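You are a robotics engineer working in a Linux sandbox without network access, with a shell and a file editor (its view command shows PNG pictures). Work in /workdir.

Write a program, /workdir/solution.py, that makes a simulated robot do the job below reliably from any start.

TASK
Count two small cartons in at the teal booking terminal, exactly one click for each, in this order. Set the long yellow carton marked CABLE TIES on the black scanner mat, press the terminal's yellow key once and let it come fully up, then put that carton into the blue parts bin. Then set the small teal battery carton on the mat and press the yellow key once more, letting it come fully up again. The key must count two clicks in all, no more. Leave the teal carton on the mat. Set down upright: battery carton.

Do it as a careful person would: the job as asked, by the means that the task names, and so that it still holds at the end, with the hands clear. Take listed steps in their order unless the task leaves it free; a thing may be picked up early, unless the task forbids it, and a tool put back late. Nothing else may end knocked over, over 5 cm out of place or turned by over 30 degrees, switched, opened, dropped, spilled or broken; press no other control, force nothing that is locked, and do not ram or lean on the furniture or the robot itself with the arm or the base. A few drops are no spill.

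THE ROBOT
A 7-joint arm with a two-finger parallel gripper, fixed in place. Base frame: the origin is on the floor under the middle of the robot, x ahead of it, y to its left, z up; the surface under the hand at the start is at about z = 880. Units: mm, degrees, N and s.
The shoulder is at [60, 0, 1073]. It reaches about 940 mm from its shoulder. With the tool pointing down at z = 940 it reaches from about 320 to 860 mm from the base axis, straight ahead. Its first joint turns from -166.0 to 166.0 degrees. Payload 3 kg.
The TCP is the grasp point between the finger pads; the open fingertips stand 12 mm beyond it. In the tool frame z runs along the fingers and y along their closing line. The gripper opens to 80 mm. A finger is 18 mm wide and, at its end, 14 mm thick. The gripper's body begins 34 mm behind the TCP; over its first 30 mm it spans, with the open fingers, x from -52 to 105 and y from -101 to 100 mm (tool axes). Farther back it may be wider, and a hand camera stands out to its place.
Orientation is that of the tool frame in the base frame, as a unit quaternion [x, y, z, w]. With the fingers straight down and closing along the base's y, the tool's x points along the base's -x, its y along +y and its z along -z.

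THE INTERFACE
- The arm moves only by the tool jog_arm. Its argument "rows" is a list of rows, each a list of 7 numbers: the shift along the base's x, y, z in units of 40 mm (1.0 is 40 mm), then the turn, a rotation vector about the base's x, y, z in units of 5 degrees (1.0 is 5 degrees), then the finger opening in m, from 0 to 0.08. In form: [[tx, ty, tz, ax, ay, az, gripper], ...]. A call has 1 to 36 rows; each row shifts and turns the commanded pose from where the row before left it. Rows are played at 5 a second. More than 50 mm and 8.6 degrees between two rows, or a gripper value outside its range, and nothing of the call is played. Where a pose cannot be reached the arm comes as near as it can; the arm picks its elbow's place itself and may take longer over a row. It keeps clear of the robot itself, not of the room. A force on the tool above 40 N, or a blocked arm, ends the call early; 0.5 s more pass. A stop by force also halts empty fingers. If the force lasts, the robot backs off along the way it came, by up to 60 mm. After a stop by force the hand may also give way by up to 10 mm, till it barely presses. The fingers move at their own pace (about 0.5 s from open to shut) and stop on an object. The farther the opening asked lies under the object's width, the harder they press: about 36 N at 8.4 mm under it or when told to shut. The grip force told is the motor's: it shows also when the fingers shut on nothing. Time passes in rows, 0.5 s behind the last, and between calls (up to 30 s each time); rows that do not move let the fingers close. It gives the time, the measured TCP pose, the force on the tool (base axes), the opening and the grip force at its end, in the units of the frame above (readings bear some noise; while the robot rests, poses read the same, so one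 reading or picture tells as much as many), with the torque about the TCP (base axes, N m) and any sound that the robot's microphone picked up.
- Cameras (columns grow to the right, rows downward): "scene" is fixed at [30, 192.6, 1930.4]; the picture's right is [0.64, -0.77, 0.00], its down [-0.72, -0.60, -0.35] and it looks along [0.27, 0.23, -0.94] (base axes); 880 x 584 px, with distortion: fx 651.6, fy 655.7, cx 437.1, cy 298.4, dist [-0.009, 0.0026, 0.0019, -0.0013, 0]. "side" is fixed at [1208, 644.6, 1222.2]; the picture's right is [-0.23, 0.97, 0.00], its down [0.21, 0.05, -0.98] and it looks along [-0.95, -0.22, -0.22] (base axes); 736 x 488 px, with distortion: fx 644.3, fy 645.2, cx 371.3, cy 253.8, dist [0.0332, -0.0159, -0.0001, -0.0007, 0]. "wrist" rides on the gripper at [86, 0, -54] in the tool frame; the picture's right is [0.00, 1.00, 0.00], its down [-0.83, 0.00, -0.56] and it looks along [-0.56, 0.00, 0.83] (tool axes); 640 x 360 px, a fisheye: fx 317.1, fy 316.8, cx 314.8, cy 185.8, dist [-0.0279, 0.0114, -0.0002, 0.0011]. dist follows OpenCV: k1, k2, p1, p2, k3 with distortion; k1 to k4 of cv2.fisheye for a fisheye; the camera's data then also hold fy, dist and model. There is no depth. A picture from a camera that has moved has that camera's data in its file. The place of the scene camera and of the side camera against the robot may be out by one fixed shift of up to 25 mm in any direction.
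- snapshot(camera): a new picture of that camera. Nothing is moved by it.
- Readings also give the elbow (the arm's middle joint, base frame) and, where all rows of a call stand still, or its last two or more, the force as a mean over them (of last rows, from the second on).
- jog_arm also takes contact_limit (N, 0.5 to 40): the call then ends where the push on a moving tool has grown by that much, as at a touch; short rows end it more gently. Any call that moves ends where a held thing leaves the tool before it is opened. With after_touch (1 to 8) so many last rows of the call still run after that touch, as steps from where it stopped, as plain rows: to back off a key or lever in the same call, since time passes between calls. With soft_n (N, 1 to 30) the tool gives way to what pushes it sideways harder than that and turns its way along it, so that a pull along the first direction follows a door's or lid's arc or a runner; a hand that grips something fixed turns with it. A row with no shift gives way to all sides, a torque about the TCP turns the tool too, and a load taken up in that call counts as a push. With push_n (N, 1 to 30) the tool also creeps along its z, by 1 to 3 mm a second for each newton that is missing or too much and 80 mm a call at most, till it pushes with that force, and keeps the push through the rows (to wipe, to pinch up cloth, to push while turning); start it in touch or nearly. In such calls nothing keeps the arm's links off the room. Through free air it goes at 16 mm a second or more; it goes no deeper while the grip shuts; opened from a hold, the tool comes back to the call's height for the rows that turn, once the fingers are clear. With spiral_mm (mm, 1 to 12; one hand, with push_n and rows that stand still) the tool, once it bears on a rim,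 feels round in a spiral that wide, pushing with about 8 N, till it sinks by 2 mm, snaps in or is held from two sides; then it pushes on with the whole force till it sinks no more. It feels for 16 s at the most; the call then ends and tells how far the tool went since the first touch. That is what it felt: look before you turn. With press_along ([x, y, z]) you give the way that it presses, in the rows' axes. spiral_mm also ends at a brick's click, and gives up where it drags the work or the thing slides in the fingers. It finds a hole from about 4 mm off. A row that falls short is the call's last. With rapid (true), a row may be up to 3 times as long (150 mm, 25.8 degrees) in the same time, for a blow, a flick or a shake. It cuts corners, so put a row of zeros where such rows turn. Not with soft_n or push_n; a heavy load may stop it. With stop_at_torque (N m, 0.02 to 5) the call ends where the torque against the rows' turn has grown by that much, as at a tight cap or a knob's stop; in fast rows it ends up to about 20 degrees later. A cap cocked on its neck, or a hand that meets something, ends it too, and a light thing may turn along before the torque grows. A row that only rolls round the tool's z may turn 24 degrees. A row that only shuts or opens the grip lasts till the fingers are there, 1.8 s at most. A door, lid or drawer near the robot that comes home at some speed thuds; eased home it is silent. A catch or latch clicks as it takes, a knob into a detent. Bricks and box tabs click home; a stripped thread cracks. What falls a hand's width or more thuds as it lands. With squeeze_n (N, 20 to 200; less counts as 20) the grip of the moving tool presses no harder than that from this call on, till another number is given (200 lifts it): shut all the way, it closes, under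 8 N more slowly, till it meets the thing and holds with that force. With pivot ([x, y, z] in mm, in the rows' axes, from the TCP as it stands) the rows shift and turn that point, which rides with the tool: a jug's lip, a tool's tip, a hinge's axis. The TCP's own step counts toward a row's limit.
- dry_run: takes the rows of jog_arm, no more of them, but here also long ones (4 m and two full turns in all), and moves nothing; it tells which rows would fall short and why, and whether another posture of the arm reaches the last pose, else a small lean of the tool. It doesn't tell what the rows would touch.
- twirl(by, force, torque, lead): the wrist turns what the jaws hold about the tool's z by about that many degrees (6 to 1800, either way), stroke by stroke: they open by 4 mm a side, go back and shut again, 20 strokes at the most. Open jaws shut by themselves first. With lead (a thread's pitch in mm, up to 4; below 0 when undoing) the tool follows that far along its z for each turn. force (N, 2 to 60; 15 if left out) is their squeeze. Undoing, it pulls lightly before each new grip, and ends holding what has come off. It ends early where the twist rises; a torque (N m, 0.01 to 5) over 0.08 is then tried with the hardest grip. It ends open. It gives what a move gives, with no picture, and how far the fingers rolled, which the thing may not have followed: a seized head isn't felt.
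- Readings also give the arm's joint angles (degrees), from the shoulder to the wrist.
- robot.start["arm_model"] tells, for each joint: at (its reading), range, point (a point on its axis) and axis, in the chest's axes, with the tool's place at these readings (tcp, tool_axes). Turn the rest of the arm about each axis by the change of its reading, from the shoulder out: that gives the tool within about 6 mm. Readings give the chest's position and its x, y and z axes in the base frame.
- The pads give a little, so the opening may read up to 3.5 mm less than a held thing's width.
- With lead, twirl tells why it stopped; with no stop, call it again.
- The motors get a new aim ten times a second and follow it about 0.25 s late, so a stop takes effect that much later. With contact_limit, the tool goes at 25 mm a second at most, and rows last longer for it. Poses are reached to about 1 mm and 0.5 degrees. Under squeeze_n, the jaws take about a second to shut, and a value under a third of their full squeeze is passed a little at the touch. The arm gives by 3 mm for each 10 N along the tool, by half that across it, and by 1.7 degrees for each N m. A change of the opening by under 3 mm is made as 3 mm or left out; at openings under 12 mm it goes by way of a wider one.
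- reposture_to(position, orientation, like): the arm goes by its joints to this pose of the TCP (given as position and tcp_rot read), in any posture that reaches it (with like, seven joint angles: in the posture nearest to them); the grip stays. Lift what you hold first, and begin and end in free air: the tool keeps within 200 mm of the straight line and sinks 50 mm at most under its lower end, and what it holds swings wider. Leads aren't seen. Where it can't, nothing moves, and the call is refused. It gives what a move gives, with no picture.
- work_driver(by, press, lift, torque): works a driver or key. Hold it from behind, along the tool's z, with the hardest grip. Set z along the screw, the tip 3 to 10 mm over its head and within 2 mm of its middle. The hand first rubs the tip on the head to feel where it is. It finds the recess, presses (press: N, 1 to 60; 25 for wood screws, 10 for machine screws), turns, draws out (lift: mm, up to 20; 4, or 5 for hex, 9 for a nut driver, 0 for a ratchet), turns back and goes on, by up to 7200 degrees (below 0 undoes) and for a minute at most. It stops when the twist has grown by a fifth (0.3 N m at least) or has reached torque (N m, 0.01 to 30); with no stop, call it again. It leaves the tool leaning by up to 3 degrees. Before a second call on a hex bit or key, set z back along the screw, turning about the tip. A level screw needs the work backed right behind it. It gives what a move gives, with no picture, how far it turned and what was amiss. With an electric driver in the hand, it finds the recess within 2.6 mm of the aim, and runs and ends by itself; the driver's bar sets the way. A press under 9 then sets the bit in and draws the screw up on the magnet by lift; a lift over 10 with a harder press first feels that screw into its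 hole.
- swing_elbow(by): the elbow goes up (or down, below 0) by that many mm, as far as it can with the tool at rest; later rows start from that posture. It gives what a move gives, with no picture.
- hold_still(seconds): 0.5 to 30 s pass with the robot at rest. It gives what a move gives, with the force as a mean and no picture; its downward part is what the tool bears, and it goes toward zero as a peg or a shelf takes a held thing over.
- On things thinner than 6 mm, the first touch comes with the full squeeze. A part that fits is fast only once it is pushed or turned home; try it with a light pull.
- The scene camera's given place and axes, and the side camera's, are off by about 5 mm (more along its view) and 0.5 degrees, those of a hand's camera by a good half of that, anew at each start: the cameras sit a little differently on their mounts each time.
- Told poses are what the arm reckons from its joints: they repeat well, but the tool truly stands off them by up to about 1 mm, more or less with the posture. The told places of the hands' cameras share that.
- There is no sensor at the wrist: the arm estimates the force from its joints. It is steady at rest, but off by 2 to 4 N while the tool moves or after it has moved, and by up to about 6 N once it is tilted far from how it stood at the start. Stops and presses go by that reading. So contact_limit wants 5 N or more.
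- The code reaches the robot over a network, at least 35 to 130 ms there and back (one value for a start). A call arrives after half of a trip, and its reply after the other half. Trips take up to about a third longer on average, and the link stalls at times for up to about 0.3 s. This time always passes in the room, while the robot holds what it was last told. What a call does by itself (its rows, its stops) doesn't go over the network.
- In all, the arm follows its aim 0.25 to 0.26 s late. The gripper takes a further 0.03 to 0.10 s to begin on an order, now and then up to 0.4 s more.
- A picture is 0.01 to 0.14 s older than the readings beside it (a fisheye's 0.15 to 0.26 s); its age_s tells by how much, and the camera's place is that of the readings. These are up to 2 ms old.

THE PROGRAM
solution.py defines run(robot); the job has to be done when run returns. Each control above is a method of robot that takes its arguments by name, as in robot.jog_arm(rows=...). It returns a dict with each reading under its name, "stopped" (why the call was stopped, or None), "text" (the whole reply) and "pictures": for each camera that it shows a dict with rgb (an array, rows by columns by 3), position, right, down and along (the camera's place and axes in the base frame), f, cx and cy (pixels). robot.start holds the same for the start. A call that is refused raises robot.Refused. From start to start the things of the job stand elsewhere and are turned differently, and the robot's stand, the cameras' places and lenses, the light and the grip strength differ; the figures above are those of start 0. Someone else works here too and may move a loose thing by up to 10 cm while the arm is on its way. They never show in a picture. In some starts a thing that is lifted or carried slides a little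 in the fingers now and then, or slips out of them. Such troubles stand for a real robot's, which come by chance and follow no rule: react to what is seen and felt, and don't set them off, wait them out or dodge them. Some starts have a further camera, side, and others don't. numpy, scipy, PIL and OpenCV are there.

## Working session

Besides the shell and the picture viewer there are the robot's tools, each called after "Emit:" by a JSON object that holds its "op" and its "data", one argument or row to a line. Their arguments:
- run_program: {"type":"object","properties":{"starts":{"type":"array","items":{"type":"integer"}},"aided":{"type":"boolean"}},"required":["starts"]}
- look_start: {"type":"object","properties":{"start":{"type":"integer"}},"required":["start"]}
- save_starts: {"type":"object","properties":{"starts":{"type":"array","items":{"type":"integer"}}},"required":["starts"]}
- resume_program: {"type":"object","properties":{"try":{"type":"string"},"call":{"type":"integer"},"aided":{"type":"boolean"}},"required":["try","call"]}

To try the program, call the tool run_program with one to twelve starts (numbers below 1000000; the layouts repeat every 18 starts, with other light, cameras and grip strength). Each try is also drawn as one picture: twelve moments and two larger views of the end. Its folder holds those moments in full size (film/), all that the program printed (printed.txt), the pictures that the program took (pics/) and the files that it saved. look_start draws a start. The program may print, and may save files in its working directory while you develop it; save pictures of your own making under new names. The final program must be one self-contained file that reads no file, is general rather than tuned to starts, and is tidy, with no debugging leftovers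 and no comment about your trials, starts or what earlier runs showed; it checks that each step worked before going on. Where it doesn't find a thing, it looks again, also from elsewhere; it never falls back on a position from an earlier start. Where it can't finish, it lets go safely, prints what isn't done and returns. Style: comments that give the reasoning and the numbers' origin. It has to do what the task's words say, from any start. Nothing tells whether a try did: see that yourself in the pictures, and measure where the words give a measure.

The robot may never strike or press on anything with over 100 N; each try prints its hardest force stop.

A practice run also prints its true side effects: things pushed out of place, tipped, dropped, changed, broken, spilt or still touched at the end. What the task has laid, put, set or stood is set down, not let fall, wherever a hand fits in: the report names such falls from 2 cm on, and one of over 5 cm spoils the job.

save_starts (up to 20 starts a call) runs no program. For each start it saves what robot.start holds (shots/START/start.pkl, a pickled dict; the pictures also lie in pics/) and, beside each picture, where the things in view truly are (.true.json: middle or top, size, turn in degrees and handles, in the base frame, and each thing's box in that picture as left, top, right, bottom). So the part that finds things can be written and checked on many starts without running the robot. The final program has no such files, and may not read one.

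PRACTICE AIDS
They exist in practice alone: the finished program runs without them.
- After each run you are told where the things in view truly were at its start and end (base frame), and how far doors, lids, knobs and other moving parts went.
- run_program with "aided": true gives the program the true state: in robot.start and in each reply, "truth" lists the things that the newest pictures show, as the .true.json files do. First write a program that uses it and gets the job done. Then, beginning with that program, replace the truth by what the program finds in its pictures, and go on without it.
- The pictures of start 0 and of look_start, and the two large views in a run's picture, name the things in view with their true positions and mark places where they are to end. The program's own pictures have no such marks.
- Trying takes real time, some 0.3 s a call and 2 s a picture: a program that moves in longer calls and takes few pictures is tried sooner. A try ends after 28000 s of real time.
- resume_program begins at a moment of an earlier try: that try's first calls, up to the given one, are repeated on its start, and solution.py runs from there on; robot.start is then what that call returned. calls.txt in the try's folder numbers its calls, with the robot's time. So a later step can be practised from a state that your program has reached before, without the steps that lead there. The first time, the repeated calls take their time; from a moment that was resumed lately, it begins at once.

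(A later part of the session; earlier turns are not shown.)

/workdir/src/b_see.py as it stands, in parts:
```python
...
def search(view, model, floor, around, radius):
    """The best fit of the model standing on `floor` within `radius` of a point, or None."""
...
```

Emit:
{"op": "run_program", "data": {
  "starts": [6,17,16,3],
  "aided": true
}}

```text
start 6: the program ran to its end; ended at 156 s after 130 calls; force stops 0; side effects: none; picture: runs/016_start6/film.png
truly, at the start (base frame, mm): cable tie box middle [190.0, 417.0, 900.0], turned -168.0 degrees; scanner mat top [420.0, 678.0, 884.0], turned 0.0 degrees; booking terminal scan key middle [190.0, 760.0, 938.0], slid to -0.0 (shut 0.0, open 3.0); parts bin middle [700.0, 640.0, 920.0], turned 180.0 degrees; battery box middle [342.0, 486.0, 907.0], turned -111.0 degrees
truly, at the end (base frame, mm): cable tie box middle [696.0, 625.0, 933.0], turned -93.0 degrees; scanner mat top [420.0, 678.0, 884.0], turned 0.0 degrees; booking terminal scan key middle [190.0, 760.0, 938.0], slid to -0.0 (shut 0.0, open 3.0); parts bin middle [699.0, 639.0, 920.0], turned 179.0 degrees; battery box middle [420.0, 613.0, 911.0], turned -105.0 degrees; tagged direct box middle [0.0, 478.0, 905.0], turned 0.0 degrees
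truly, parts that move: booking terminal scan key slides from 0 (shut) to 3 (open) mm: -0 at the start, -0 to 2.6 on the way, -0 at the end; booking terminal mode dial turns from 0 (shut) to 100 (open) degrees: 0 at the start, 0 to 0 on the way, 0 at the end; booking terminal power switch turns from 0 (shut) to 50 (open) degrees: 50 at the start, 50 to 50 on the way, 50 at the end
  
 134.1 find radi #25 ('cells', 0) s0.91 [420.5, 611.6, 938.0] [-104.7, 0.0, 0.0] TRUE [420.0, 613.0, 911.0] y-105.0 t0
 134.1   measure_key #26 ('terminal', 0) s0.90 [189.7, 755.5, 942.4] [-0.0, 0.0, 0.0] gap 1.5
 134.1 choose to the key: [190.0, 752.0, 954.0] [270.0, 20.0, 0.0] tw-10 sp611
 136.4 jog n4  -> [189.4, 750.2, 958.0] err0.8 F[0.2, -0.2, 0.0] w0.0 g12.5 q[77, 35, 3, 91, 4, 33, -14]  
 137.2 jog n1  -> [189.5, 750.1, 958.1] err0.7 F[0.3, -0.2, -0.1] w0.0 g11.7 q[77, 35, 3, 91, 4, 33, -14]  
 138.0 jog n1  -> [190.2, 750.8, 957.2] err0.9 F[1.1, -0.1, -0.7] w0.0 g12.5 q[77, 35, 3, 91, 4, 33, -14]  
 138.9 jog n1  -> [190.1, 750.6, 956.2] err0.6 F[0.5, 0.2, -0.6] w0.0 g12.0 q[77, 35, 3, 91, 4, 33, -14]  
 139.7 jog n1  -> [190.1, 750.6, 956.3] err0.7 F[0.6, 0.2, -0.6] w0.0 g12.4 q[77, 35, 3, 91, 4, 33, -14]  
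 140.6 jog n1  -> [190.3, 750.8, 955.2] err0.6 F[-0.1, -0.5, -1.1] w0.0 g12.2 q[77, 36, 3, 91, 4, 33, -14]  
 141.4 jog n1  -> [190.3, 750.8, 955.4] err0.8 F[0.0, -0.7, -1.1] w0.0 g12.8 q[77, 36, 3, 91, 4, 33, -14]  
 142.2 jog n1  -> [190.0, 750.7, 954.3] err0.7 F[0.3, -1.2, -1.0] w0.0 g12.4 q[77, 36, 3, 91, 4, 33, -14]  
 143.1 jog n1  -> [190.0, 751.5, 953.6] err0.6 F[-0.9, -0.5, -1.9] w0.0 g12.6 q[77, 36, 3, 91, 4, 33, -14]  
 143.9 jog n1  -> [190.0, 751.5, 953.9] err0.9 F[-0.9, -0.4, -1.9] w0.0 g12.4 q[77, 36, 3, 91, 4, 33, -14]  
 144.7 jog n1  -> [189.9, 751.7, 952.5] err0.8 F[-0.8, -1.1, -1.3] w0.0 g12.5 q[77, 36, 3, 91, 4, 33, -14]  
 145.6 jog n1  -> [190.3, 751.4, 951.9] err0.6 F[-0.4, -1.1, 0.2] w0.0 g12.7 q[77, 36, 3, 91, 4, 33, -14]  
 146.4 jog n1  -> [190.3, 751.4, 951.9] err0.6 F[-0.3, -0.7, 0.3] w0.0 g12.3 q[77, 36, 3, 91, 4, 33, -14]  
 147.2 jog n1  -> [189.9, 752.5, 951.4] err1.0 F[1.5, -1.8, 1.4] w0.0 g12.0 q[77, 36, 3, 91, 4, 33, -14]  
 148.0 jog n1  -> [189.9, 752.6, 951.1] err0.3 F[1.4, -0.3, 2.0] w0.0 g12.0 q[77, 36, 3, 91, 4, 33, -14]  
 148.9 jog n1  -> [190.0, 753.0, 950.3] err0.3 F[1.4, -0.2, 2.5] w0.0 g12.0 q[77, 36, 3, 91, 4, 33, -14] click 
 149.7 jog n1  -> [190.0, 753.1, 950.0] err0.3 F[1.4, -0.1, 2.6] w0.0 g12.1 q[77, 36, 3, 91, 4, 33, -14]  
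 151.1 jog n4  -> [188.9, 730.7, 1013.9] err1.4 F[0.5, -0.7, -1.1] w0.0 g12.7 q[76, 28, 4, 95, 4, 37, -13]  
 155.6 jog n18  -> [159.7, 366.8, 1199.5] err1.3 F[-0.4, 0.1, -1.8] w0.0 g12.8 q[76, -36, -1, 135, -1, 76, 1]  
 155.6 find fish #27 ('cells', 0) s0.87 [421.3, 612.3, 938.0] [73.9, 0.0, 0.0] TRUE [420.0, 613.0, 911.0] y-105.0 t0
Both cartons are counted in.

start 17: the program ran to its end; ended at 174 s after 152 calls; force stops 0; side effects: none; picture: runs/016_start17/film.png
truly, at the start (base frame, mm): cable tie box middle [151.0, 638.0, 900.0], turned -168.0 degrees; scanner mat top [420.0, 678.0, 884.0], turned 0.0 degrees; booking terminal scan key middle [190.0, 760.0, 938.0], slid to -0.0 (shut 0.0, open 3.0); parts bin middle [700.0, 640.0, 920.0], turned 180.0 degrees; battery box middle [220.0, 531.0, 907.0], turned -118.0 degrees; tagged direct box middle [0.0, 478.0, 905.0], turned 0.0 degrees; tagged network switch middle [-230.0, 498.0, 895.0], turned 5.0 degrees; booking terminal power switch middle [0.0, 767.0, 955.0], turned to 50.0 degrees (shut 0.0, open 50.0); booking terminal mode dial middle [90.0, 762.0, 947.0], turned to 0.0 degrees (shut 0.0, open 100.0)
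truly, at the end (base frame, mm): cable tie box middle [701.0, 630.0, 933.0], turned -105.0 degrees; scanner mat top [420.0, 678.0, 884.0], turned 0.0 degrees; booking terminal scan key middle [190.0, 760.0, 938.0], slid to -0.0 (shut 0.0, open 3.0); parts bin middle [700.0, 640.0, 920.0], turned 180.0 degrees; battery box middle [361.0, 612.0, 911.0], turned -120.0 degrees; tagged direct box middle [0.0, 478.0, 905.0], turned 0.0 degrees
truly, parts that move: booking terminal scan key slides from 0 (shut) to 3 (open) mm: -0 at the start, -0 to 2.2 on the way, -0 at the end; booking terminal power switch turns from 0 (shut) to 50 (open) degrees: 50 at the start, 50 to 50 on the way, 50 at the end; booking terminal mode dial turns from 0 (shut) to 100 (open) degrees: 0 at the start, 0 to 0 on the way, 0 at the end

 153.4 jog n1 {'squeeze_n': 20} -> [346.6, 582.6, 1028.5] err0.2 F[-2.9, 0.1, -0.4] w0.0 g14.3 q[40, 15, 25, 110, -10, 44, 6]  
 153.4 choose to the key: [190.0, 754.0, 954.0] [270.0, 21.0, 0.0] tw-10 sp613
 156.1 jog n10  -> [190.3, 731.5, 1015.7] err1.2 F[-1.4, 0.4, 0.6] w0.0 g13.5 q[53, 32, 31, 94, -18, 40, -1]  
 156.1 find radi #34 ('cells', 0) s0.89 [360.5, 610.3, 938.0] [59.7, 0.0, 0.0] TRUE [361.0, 612.0, 911.0] y-120.0 t0
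 156.1   measure_key #35 ('terminal', 0) s0.88 [190.3, 756.8, 942.4] [0.2, 0.0, 0.0] gap 1.5
 156.1 choose to the key: [190.0, 754.0, 954.0] [270.0, 20.0, 0.0] tw-10 sp613
 158.1 jog n4  -> [190.3, 751.4, 957.4] err1.5 F[-2.1, -0.5, 0.7] w0.0 g14.1 q[57, 39, 28, 90, -21, 35, 1]  
 158.9 jog n1  -> [191.2, 752.3, 957.4] err1.3 F[-2.2, -0.1, 0.9] w0.0 g14.4 q[57, 39, 28, 90, -21, 35, 1]  
 159.7 jog n1  -> [191.0, 752.2, 956.3] err0.7 F[-2.4, 0.8, 1.3] w0.0 g14.3 q[57, 39, 28, 90, -21, 35, 1]  
 160.5 jog n1  -> [191.0, 752.2, 956.5] err0.8 F[-2.4, 1.0, 1.3] w0.0 g14.1 q[57, 39, 28, 90, -21, 35, 1]  
 161.2 jog n1  -> [190.1, 752.7, 955.4] err1.1 F[-1.7, 1.0, 1.2] w0.0 g13.9 q[57, 39, 28, 90, -21, 35, 1]  
 162.0 jog n1  -> [190.1, 752.7, 955.6] err0.8 F[-1.7, 1.0, 1.3] w0.0 g13.9 q[57, 39, 28, 90, -21, 35, 1]  
 162.8 jog n1  -> [190.1, 753.1, 954.7] err0.4 F[-1.0, 0.8, 1.4] w0.0 g13.8 q[57, 40, 28, 90, -21, 35, 1]  
 163.6 jog n1  -> [190.4, 753.5, 954.3] err0.4 F[-0.8, 0.2, -0.1] w0.0 g13.7 q[57, 40, 27, 90, -21, 35, 1]  
 164.3 jog n1  -> [190.5, 753.6, 953.1] err0.7 F[-0.2, 0.0, -0.1] w0.0 g13.6 q[57, 40, 27, 90, -21, 35, 1]  
 165.1 jog n1  -> [190.6, 753.6, 952.9] err0.4 F[0.2, 0.0, 1.3] w0.0 g14.2 q[57, 40, 27, 90, -21, 35, 1]  
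 165.9 jog n1  -> [190.6, 753.6, 952.8] err0.5 F[0.3, 0.5, 1.6] w0.0 g14.3 q[57, 40, 27, 90, -21, 35, 1]  
 166.7 jog n1  -> [190.7, 753.8, 952.2] err0.1 F[-1.9, -0.2, 1.1] w0.0 g14.3 q[57, 40, 27, 90, -21, 35, 1]  
 167.4 jog n1  -> [190.7, 754.0, 951.7] err0.1 F[-2.3, -0.2, 2.5] w0.0 g14.0 q[57, 40, 27, 90, -21, 35, 1] click 
 168.2 jog n1  -> [190.4, 754.0, 951.7] err0.7 F[-1.9, -0.5, 2.1] w0.0 g13.9 q[57, 40, 27, 90, -21, 35, 1]  
 169.6 jog n4  -> [190.3, 731.8, 1014.3] err1.4 F[-1.1, 1.8, 0.5] w0.0 g14.7 q[53, 32, 31, 94, -18, 39, -1]  
 173.8 jog n18  -> [154.3, 368.0, 1199.7] err1.1 F[-1.5, 3.0, -2.0] w0.0 g13.8 q[45, -39, 23, 134, 16, 78, -15]  
 173.8 find fish #36 ('cells', 0) s0.95 [360.8, 611.8, 938.0] [60.2, 0.0, 0.0] TRUE [361.0, 612.0, 911.0] y-120.0 t0
Both cartons are counted in.

start 16: the program ran to its end; ended at 155 s after 129 calls; force stops 0; side effects: none; picture: runs/016_start16/film.png
truly, at the start (base frame, mm): cable tie box middle [164.0, 656.0, 900.0], turned -54.0 degrees; scanner mat top [370.0, 678.0, 884.0], turned 0.0 degrees; booking terminal scan key middle [140.0, 760.0, 938.0], slid to -0.0 (shut 0.0, open 3.0); parts bin middle [650.0, 640.0, 920.0], turned 180.0 degrees; battery box middle [460.0, 504.0, 907.0], turned -12.0 degrees; tagged direct box middle [-50.0, 478.0, 905.0], turned 0.0 degrees; tagged network switch middle [-280.0, 498.0, 895.0], turned 5.0 degrees
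truly, at the end (base frame, mm): cable tie box middle [649.0, 630.0, 933.0], turned -90.0 degrees; scanner mat top [370.0, 678.0, 884.0], turned 0.0 degrees; booking terminal scan key middle [140.0, 760.0, 938.0], slid to -0.0 (shut 0.0, open 3.0); parts bin middle [649.0, 640.0, 920.0], turned 180.0 degrees; battery box middle [430.0, 613.0, 911.0], turned 61.0 degrees; tagged direct box middle [-50.0, 478.0, 905.0], turned 0.0 degrees
truly, parts that move: booking terminal scan key slides from 0 (shut) to 3 (open) mm: -0 at the start, -0 to 3 on the way, -0 at the end; booking terminal mode dial turns from 0 (shut) to 100 (open) degrees: 0 at the start, 0 to 0 on the way, 0 at the end; booking terminal power switch turns from 0 (shut) to 50 (open) degrees: 50 at the start, 50 to 50 on the way, 50 at the end
.9, 942.4] [0.4, 0.0, 0.0] gap 1.2
 133.7 choose to the key: [140.0, 752.0, 954.0] [270.0, 20.0, 0.0] tw-6 sp604
 135.6 jog n4  -> [141.0, 750.7, 959.1] err1.2 F[-0.2, 0.5, -0.6] w0.0 g22.2 q[112, 40, -35, 91, 38, 38, -29]  
 136.5 jog n1  -> [140.7, 750.4, 958.2] err0.7 F[-0.6, 0.4, -1.1] w0.0 g21.7 q[112, 40, -35, 91, 38, 38, -29]  
 137.3 jog n1  -> [140.8, 750.3, 958.2] err0.6 F[-0.6, 0.4, -0.9] w0.0 g21.6 q[112, 40, -35, 91, 38, 38, -29]  
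 138.1 jog n1  -> [141.2, 751.3, 957.2] err1.0 F[-0.5, 0.3, -1.2] w0.0 g22.3 q[112, 40, -35, 91, 38, 38, -29]  
 138.9 jog n1  -> [141.3, 751.3, 957.3] err0.7 F[-0.4, 0.3, -1.2] w0.0 g22.3 q[112, 40, -35, 91, 38, 38, -29]  
 139.8 jog n1  -> [141.2, 751.5, 956.1] err0.6 F[-0.1, 0.3, -1.2] w0.0 g22.1 q[112, 40, -35, 91, 38, 38, -30]  
 140.5 jog n1  -> [141.1, 751.5, 956.2] err0.7 F[-0.1, 0.3, -1.2] w0.0 g21.8 q[112, 40, -35, 91, 38, 38, -30]  
 141.3 jog n1  -> [141.1, 751.5, 955.1] err0.6 F[-0.1, 0.2, -1.2] w0.0 g22.0 q[112, 40, -34, 91, 38, 38, -30]  
 142.1 jog n1  -> [140.4, 752.6, 954.2] err1.2 F[-0.3, 0.4, -1.0] w0.0 g22.1 q[112, 40, -34, 91, 38, 38, -29]  
 142.9 jog n1  -> [140.5, 752.6, 954.3] err0.7 F[-0.3, 0.4, -1.1] w0.0 g22.2 q[112, 40, -34, 91, 38, 38, -29]  
 143.7 jog n1  -> [140.4, 752.9, 953.1] err0.7 F[0.0, 0.3, -0.8] w0.0 g21.8 q[112, 41, -34, 91, 38, 38, -29]  
 144.5 jog n1  -> [140.3, 752.8, 953.2] err0.7 F[0.0, 0.2, -0.8] w0.0 g22.3 q[112, 40, -34, 91, 38, 38, -29]  
 145.3 jog n1  -> [140.3, 752.5, 952.5] err0.5 F[-0.3, 0.4, -0.1] w0.0 g21.7 q[112, 41, -34, 91, 38, 38, -30]  
 146.1 jog n1  -> [140.5, 753.5, 951.7] err0.8 F[-0.6, -0.4, 0.7] w0.0 g22.2 q[112, 41, -34, 91, 38, 38, -29]  
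 146.8 jog n1  -> [140.5, 753.5, 951.5] err0.4 F[-0.3, 1.1, 1.5] w0.0 g21.8 q[112, 41, -34, 91, 38, 38, -30]  
 147.7 jog n1  -> [140.4, 753.5, 951.1] err0.3 F[-0.2, 1.3, 1.9] w0.0 g22.3 q[112, 41, -34, 91, 38, 38, -30]  
 148.5 jog n1  -> [140.4, 753.6, 950.7] err0.2 F[-0.2, 1.5, 2.0] w0.0 g21.9 q[112, 41, -34, 91, 38, 38, -30] click 
 149.3 jog n1  -> [140.4, 753.5, 949.7] err0.5 F[-0.5, 1.2, 2.8] w0.0 g22.3 q[112, 41, -34, 91, 38, 38, -30]  
 150.7 jog n4  -> [140.3, 731.1, 1013.6] err0.9 F[-1.0, 0.3, -0.5] w0.0 g22.1 q[117, 33, -40, 95, 34, 42, -27]  
 155.0 jog n18  -> [137.1, 371.8, 1200.8] err0.9 F[-0.8, 0.5, 0.9] w0.0 g21.8 q[123, -44, -32, 134, -24, 82, 22]  
 155.0 find fish #27 ('cells', 0) s0.99 [429.2, 613.7, 938.0] [60.0, 0.0, 0.0] TRUE [430.0, 613.0, 911.0] y61.0 t0
Both cartons are counted in.

start 3: the program ran to its end; ended at 176 s after 143 calls; force stops 0; side effects: none; picture: runs/016_start3/film.png
truly, at the start (base frame, mm): cable tie box middle [417.0, 134.0, 900.0], turned 135.0 degrees; scanner mat top [741.0, 147.0, 884.0], turned -45.0 degrees; booking terminal scan key middle [636.0, 368.0, 938.0], slid to -0.0 (shut 0.0, open 3.0); parts bin middle [912.0, -78.0, 920.0], turned 135.0 degrees; battery box middle [537.0, 0.0, 907.0], turned 135.0 degrees; booking terminal mode dial middle [567.0, 440.0, 947.0], turned to 0.0 degrees (shut 0.0, open 100.0); booking terminal power switch middle [507.0, 507.0, 955.0], turned to 50.0 degrees (shut 0.0, open 50.0); tagged direct box middle [303.0, 303.0, 905.0], turned -45.0 degrees
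truly, at the end (base frame, mm): cable tie box middle [907.0, -84.0, 933.0], turned -135.0 degrees; scanner mat top [741.0, 147.0, 884.0], turned -45.0 degrees; booking terminal scan key middle [636.0, 368.0, 938.0], slid to -0.0 (shut 0.0, open 3.0); parts bin middle [913.0, -78.0, 920.0], turned 135.0 degrees; battery box middle [697.0, 102.0, 911.0], turned -165.0 degrees; tagged direct box middle [303.0, 303.0, 905.0], turned -45.0 degrees; booking terminal mode dial middle [567.0, 440.0, 947.0], turned to 0.0 degrees (shut 0.0, open 100.0); booking terminal power switch middle [507.0, 507.0, 955.0], turned to 50.0 degrees (shut 0.0, open 50.0)
truly, parts that move: booking terminal scan key slides from 0 (shut) to 3 (open) mm: -0 at the start, -0 to 2.7 on the way, -0 at the end; booking terminal mode dial turns from 0 (shut) to 100 (open) degrees: 0 at the start, 0 to 0 on the way, 0 at the end; booking terminal power switch turns from 0 (shut) to 50 (open) degrees: 50 at the start, 50 to 50 on the way, 50 at the end
7.3, 100.8, 938.0] [14.9, 0.0, 0.0] TRUE [697.0, 102.0, 911.0] y-165.0 t0
 155.5   measure_key #29 ('terminal', 0) s0.88 [633.0, 365.0, 942.2] [-44.9, 0.0, 0.0] gap 0.5
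 155.5 choose to the key: [630.0, 362.0, 954.0] [225.0, 21.0, 0.0] tw-13 sp524
 157.7 jog n4  -> [628.8, 360.5, 957.9] err0.5 F[1.1, -1.1, 1.4] w0.0 g0.0 q[44, 22, -12, 114, 20, 26, -28]  
 158.5 jog n1  -> [628.6, 360.6, 958.1] err0.8 F[0.9, -1.2, 1.4] w0.0 g0.1 q[44, 22, -12, 114, 20, 26, -28]  
 159.3 jog n1  -> [628.7, 360.8, 957.0] err0.5 F[0.3, -1.1, 1.8] w0.0 g0.1 q[44, 22, -12, 114, 20, 26, -28]  
 160.2 jog n1  -> [628.8, 361.6, 956.0] err0.8 F[0.1, -0.8, 1.4] w0.0 g0.0 q[44, 22, -12, 113, 20, 26, -28]  
 161.0 jog n1  -> [628.8, 361.5, 956.1] err0.7 F[0.1, -0.8, 1.4] w0.0 g0.0 q[44, 22, -12, 113, 20, 26, -28]  
 161.8 jog n1  -> [629.1, 361.6, 955.0] err0.6 F[0.0, -0.4, 1.7] w0.0 g0.1 q[44, 22, -12, 113, 20, 26, -28]  
 162.8 jog n1  -> [629.6, 361.5, 954.9] err0.6 F[-0.3, -1.4, 1.2] w0.0 g0.1 q[44, 22, -12, 113, 20, 26, -28]  
 163.6 jog n1  -> [629.4, 361.5, 953.9] err0.6 F[0.0, -1.4, 0.6] w0.0 g0.1 q[44, 22, -12, 113, 20, 26, -28]  
 164.4 jog n1  -> [629.4, 361.5, 954.0] err0.7 F[0.0, -1.4, 0.7] w0.0 g0.0 q[44, 22, -12, 113, 20, 26, -28]  
 165.2 jog n1  -> [629.7, 361.3, 952.6] err0.9 F[-0.4, -1.6, 0.7] w0.0 g0.1 q[44, 22, -12, 113, 20, 26, -28]  
 166.0 jog n1  -> [629.7, 362.3, 951.8] err0.9 F[-0.3, -1.3, 1.7] w0.0 g0.0 q[44, 23, -12, 113, 20, 26, -28]  
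 166.9 jog n1  -> [629.6, 361.9, 951.7] err0.8 F[-1.0, -0.8, 1.5] w0.0 g0.0 q[44, 23, -12, 113, 20, 26, -28]  
 167.7 jog n1  -> [629.7, 361.9, 951.4] err0.3 F[-0.7, -0.7, 2.8] w0.0 g0.1 q[44, 23, -12, 113, 20, 25, -28]  
 168.5 jog n1  -> [629.7, 362.1, 951.1] err0.3 F[-0.6, -0.7, 3.2] w0.0 g0.0 q[44, 23, -12, 113, 20, 25, -28]  
 169.3 jog n1  -> [629.8, 362.1, 950.7] err0.2 F[-0.2, -0.6, 3.6] w0.0 g0.0 q[44, 23, -12, 113, 20, 25, -28]  
 170.1 jog n1  -> [630.1, 362.3, 950.0] err0.2 F[-1.1, -0.5, 4.4] w0.0 g0.2 q[44, 23, -12, 113, 20, 25, -28] click 
 171.0 jog n1  -> [630.1, 362.3, 949.9] err0.5 F[-1.1, -0.5, 4.4] w0.0 g0.1 q[44, 23, -12, 113, 20, 25, -28]  
 172.4 jog n4  -> [614.5, 346.6, 1012.8] err1.9 F[0.0, -0.8, 0.5] w0.0 g0.1 q[45, 14, -14, 116, 14, 31, -24]  
 176.2 jog n15  -> [398.4, 173.1, 1200.5] err0.6 F[-1.3, 0.0, 2.1] w0.0 g0.1 q[42, -36, -12, 134, -7, 77, 7]  
 176.2 find fish #30 ('cells', 0) s0.89 [698.1, 101.9, 938.0] [14.8, 0.0, 0.0] TRUE [697.0, 102.0, 911.0] y-165.0 t0
Both cartons are counted in.
```

```bash
cd /workdir/dev; cat > dg.py <<'EOF'
"""dg.py RUN..: digest with fit errors"""
import sys,glob,re,ast,numpy as np
for n in sys.argv[1:]:
    r,_,s=n.partition(':')
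    for d in sorted(glob.glob(f'/workdir/runs/{int(r):03d}_start{s or "*"}'),key=lambda d:int(d.split('start')[-1])):
        print('==',d.split('/')[-1]);E=[];snd=[]
        for l in open(d+'/printed.txt'):
            l=l.rstrip()
            m=re.match(r" *([\d.]+) +(\w+) (\w+ )?#(-?\d+) \('(\w+)', (\d)\) s([\d.]+) (\[.*?\]) (\[.*?\]) TRUE (\[.*?\]) y(\S+) t(\d+)",l)
            if m:
                p,a,t=map(ast.literal_eval,(m[8],m[9],m[10]));dy=(a[0]-float(m[11])+90)%180-90
                if m[3]!='radi ': E.append(f"{m[2][:5]}{m[4]}:{m[5][0]}{m[6] if m[6]!='0' else ''} s{m[7][1:] if m[7][0]=='0' else 1} e{np.hypot(p[0]-t[0],p[1]-t[1]):.0f}/{dy:.0f}")
            elif ' survey ' in l or 'can_follow' in l or not re.match(r' *[\d.]+ ',l) or '!!' in l or 'passed its' in l or 'blocked' in l or 'check_load True' in l: print('  ',l[:190])
            m=re.search(r'\] ([a-z, ]+?) (stopped|$)',l+' ') if ' jog ' in l else None
            if m and m[1].strip() and not m[1].startswith('stopped'): snd.append(l.split()[0]+':'+m[1])
        print('   sounds',snd);print('   '+' | '.join(E))
EOF
python3 dg.py 16
```

```text
== 016_start3
     11.8 survey mount [2.5, -1.9, -4.1] [-0.3, -0.4, 0.1] mat [741.7, 147.6, 884.0] [-44.9, 0.0, 0.0] term [633.6, 366.6, 942.0] [-44.9, 0.0, 0.0] scene [ 7.8 -3.9  0. ]
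   Hindered: the CABLE TIES carton is not where it was.
   Both cartons are counted in.
   sounds ['67.7:click', '170.1:click']
   find3:b s.99 e3/1 | find4:t s.97 e1/0 | confi5:t s.98 e2/0 | take_6:t s.62 e1/1 | check8:t s.69 e2/1 | check8:t s.69 e2/1 | check8:t s.69 e2/1 | check8:t s.67 e3/1 | check8:t s.63 e1/1 | check8:t s.69 e2/1 | find9:t s.99 e2/-0 | find12:b s.90 e1/0 | find13:t s.98 e2/-0 | confi14:t s.02 e65/-0 | find14:t s.57 e1/0 | find15:b s.90 e2/0 | find16:t s.97 e2/0 | confi17:t s1 e2/0 | take_18:t s.11 e2/0 | check20:t s1 e1/0 | check20:t s.98 e1/0 | check20:t s1 e1/0 | check20:t s.88 e2/0 | check20:t s.20 e2/0 | check20:t s1 e1/0 | check20:b s.47 e2/-1 | find22:c s.96 e1/0 | confi23:c s.98 e2/0 | take_24:c s.74 e1/0 | check26:c s.74 e1/-0 | check26:c s.74 e1/0 | check26:c s.74 e1/-0 | check26:c s.65 e6/0 | check26:c s.75 e1/-0 | check26:c s.74 e1/-0 | find27:c s1 e1/-0 | find30:c s.89 e1/-0
== 016_start6
     13.2 survey mount [2.3, -0.7, -6.1] [-0.0, 0.2, -0.1] mat [420.3, 678.3, 884.0] [0.1, 0.0, 0.0] term [189.1, 757.4, 942.0] [0.2, 0.0, 0.0] scene [-1.1  8.9  0. ]
   Both cartons are counted in.
   sounds ['64.3:click', '148.9:click']
   find3:b s.84 e3/-0 | find4:t s.98 e2/0 | confi5:t s.90 e4/0 | take_6:t s.63 e1/0 | check8:t s.74 e2/0 | check8:t s.74 e1/0 | check8:t s.71 e1/0 | check8:t s.74 e2/0 | check8:t s.69 e0/0 | check8:t s.74 e1/0 | find9:t s.95 e1/1 | find12:b s.82 e1/0 | find13:t s.97 e1/0 | confi14:t s.88 e1/1 | take_15:t s.30 e3/1 | check17:t s.82 e3/0 | check17:t s.81 e3/0 | check17:t s.81 e5/0 | check17:t s.79 e1/1 | check17:t s.40 e8/0 | check17:t s.82 e3/0 | check17:b s.58 e3/-0 | find19:c s.97 e1/-0 | confi20:c s.98 e2/-0 | take_21:c s.67 e2/-0 | check23:c s.57 e4/0 | check23:c s.66 e5/0 | check23:c s.58 e4/0 | check23:c s.67 e6/0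 | check23:c s.60 e10/0 | check23:c s.58 e5/0 | find24:c s.92 e1/0 | find27:c s.87 e1/-1
== 016_start16
     13.1 survey mount [-1.0, 1.6, -3.7] [-0.3, 0.1, 0.0] mat [369.4, 678.3, 884.0] [0.3, 0.0, 0.0] term [138.4, 755.9, 942.0] [0.5, 0.0, 0.0] scene [-4.1  0.3  0. ]
   Both cartons are counted in.
   sounds ['63.5:click', '148.5:click']
   find4:t s.97 e1/0 | confi5:t s1 e1/1 | take_6:t s.72 e1/1 | check8:t s.72 e1/0 | check8:t s.72 e1/0 | check8:t s.72 e1/0 | check8:t s.72 e1/0 | check8:t s.54 e11/0 | check8:t s.72 e1/0 | find9:t s.97 e2/0 | find12:b s.91 e1/1 | find13:t s1 e2/0 | confi14:t s.98 e1/0 | take_15:t s.67 e1/-0 | check17:t s.86 e2/0 | check17:t s.84 e3/0 | check17:t s.85 e3/0 | check17:t s.28 e4/0 | check17:t s.20 e3/0 | check17:t s.86 e2/0 | check17:b s.53 e1/-0 | find19:c s.97 e2/0 | confi20:c s.98 e2/0 | take_21:c s.77 e2/-0 | check23:c s.77 e2/0 | check23:c s.77 e2/0 | check23:c s.77 e2/0 | check23:c s.47 e13/0 | check23:c s.76 e1/0 | check23:c s.76 e2/0 | find24:c s1 e2/-0 | find27:c s.99 e1/-1
== 016_start17
     13.2 survey mount [-3.6, 1.5, -1.3] [-0.2, 0.5, 0.0] mat [420.7, 678.9, 884.0] [0.2, 0.0, 0.0] term [189.8, 757.1, 942.0] [0.3, 0.0, 0.0] scene [9.5 2.7 0. ]
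   Hindered: no clear way into the bin.
   Both cartons are counted in.
   sounds ['57.3:click', '167.4:click']
   find3:b s.85 e4/0 | find4:t s.98 e2/0 | confi5:t s.90 e4/0 | take_6:t s.83 e2/0 | check8:t s.82 e2/0 | check8:t s.82 e2/0 | check8:t s.82 e2/0 | check8:t s.82 e2/0 | check8:t s.81 e1/0 | check8:t s.82 e2/0 | find9:t s.98 e3/0 | find12:b s.93 e1/0 | find13:t s.97 e3/0 | confi14:t s.69 e10/1 | take_15:t s.40 e1/-0 | check17:t s.79 e1/0 | check17:t s.78 e2/0 | check17:t s.79 e1/0 | check17:t s.30 e10/1 | check17:t s.79 e1/0 | check17:t s.79 e1/0 | check17:b s.55 e1/-0 | check19:t s.79 e1/0 | check19:t s.78 e1/0 | check19:t s.79 e0/0 | check19:t s.41 e7/0 | check19:t s.79 e0/0 | check19:t s.78 e1/0 | find20:t s.99 e3/-0 | find21:b s.86 e1/0 | find22:t s.96 e3/-0 | confi23:t s.81 e4/-1 | take_24:t s.39 e2/-0 | check26:t s.89 e2/-0 | check26:t s.87 e2/-0 | check26:t s.89 e1/-0 | check26:t s.66 e3/-1 | check26:t s.91 e1/-0 | check26:t s.89 e2/-0 | check26:b s.55 e2/-0 | find28:c s.97 e2/0 | confi29:c s.98 e3/0 | take_30:c s.75 e2/0 | check32:c s.74 e2/0 | check32:c s.74 e2/0 | check32:c s.74 e2/0 | check32:c s.45 e15/0 | check32:c s.74 e2/0 | check32:c s.74 e2/0 | find33:c s.98 e2/0 | find36:c s.95 e0/0
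```

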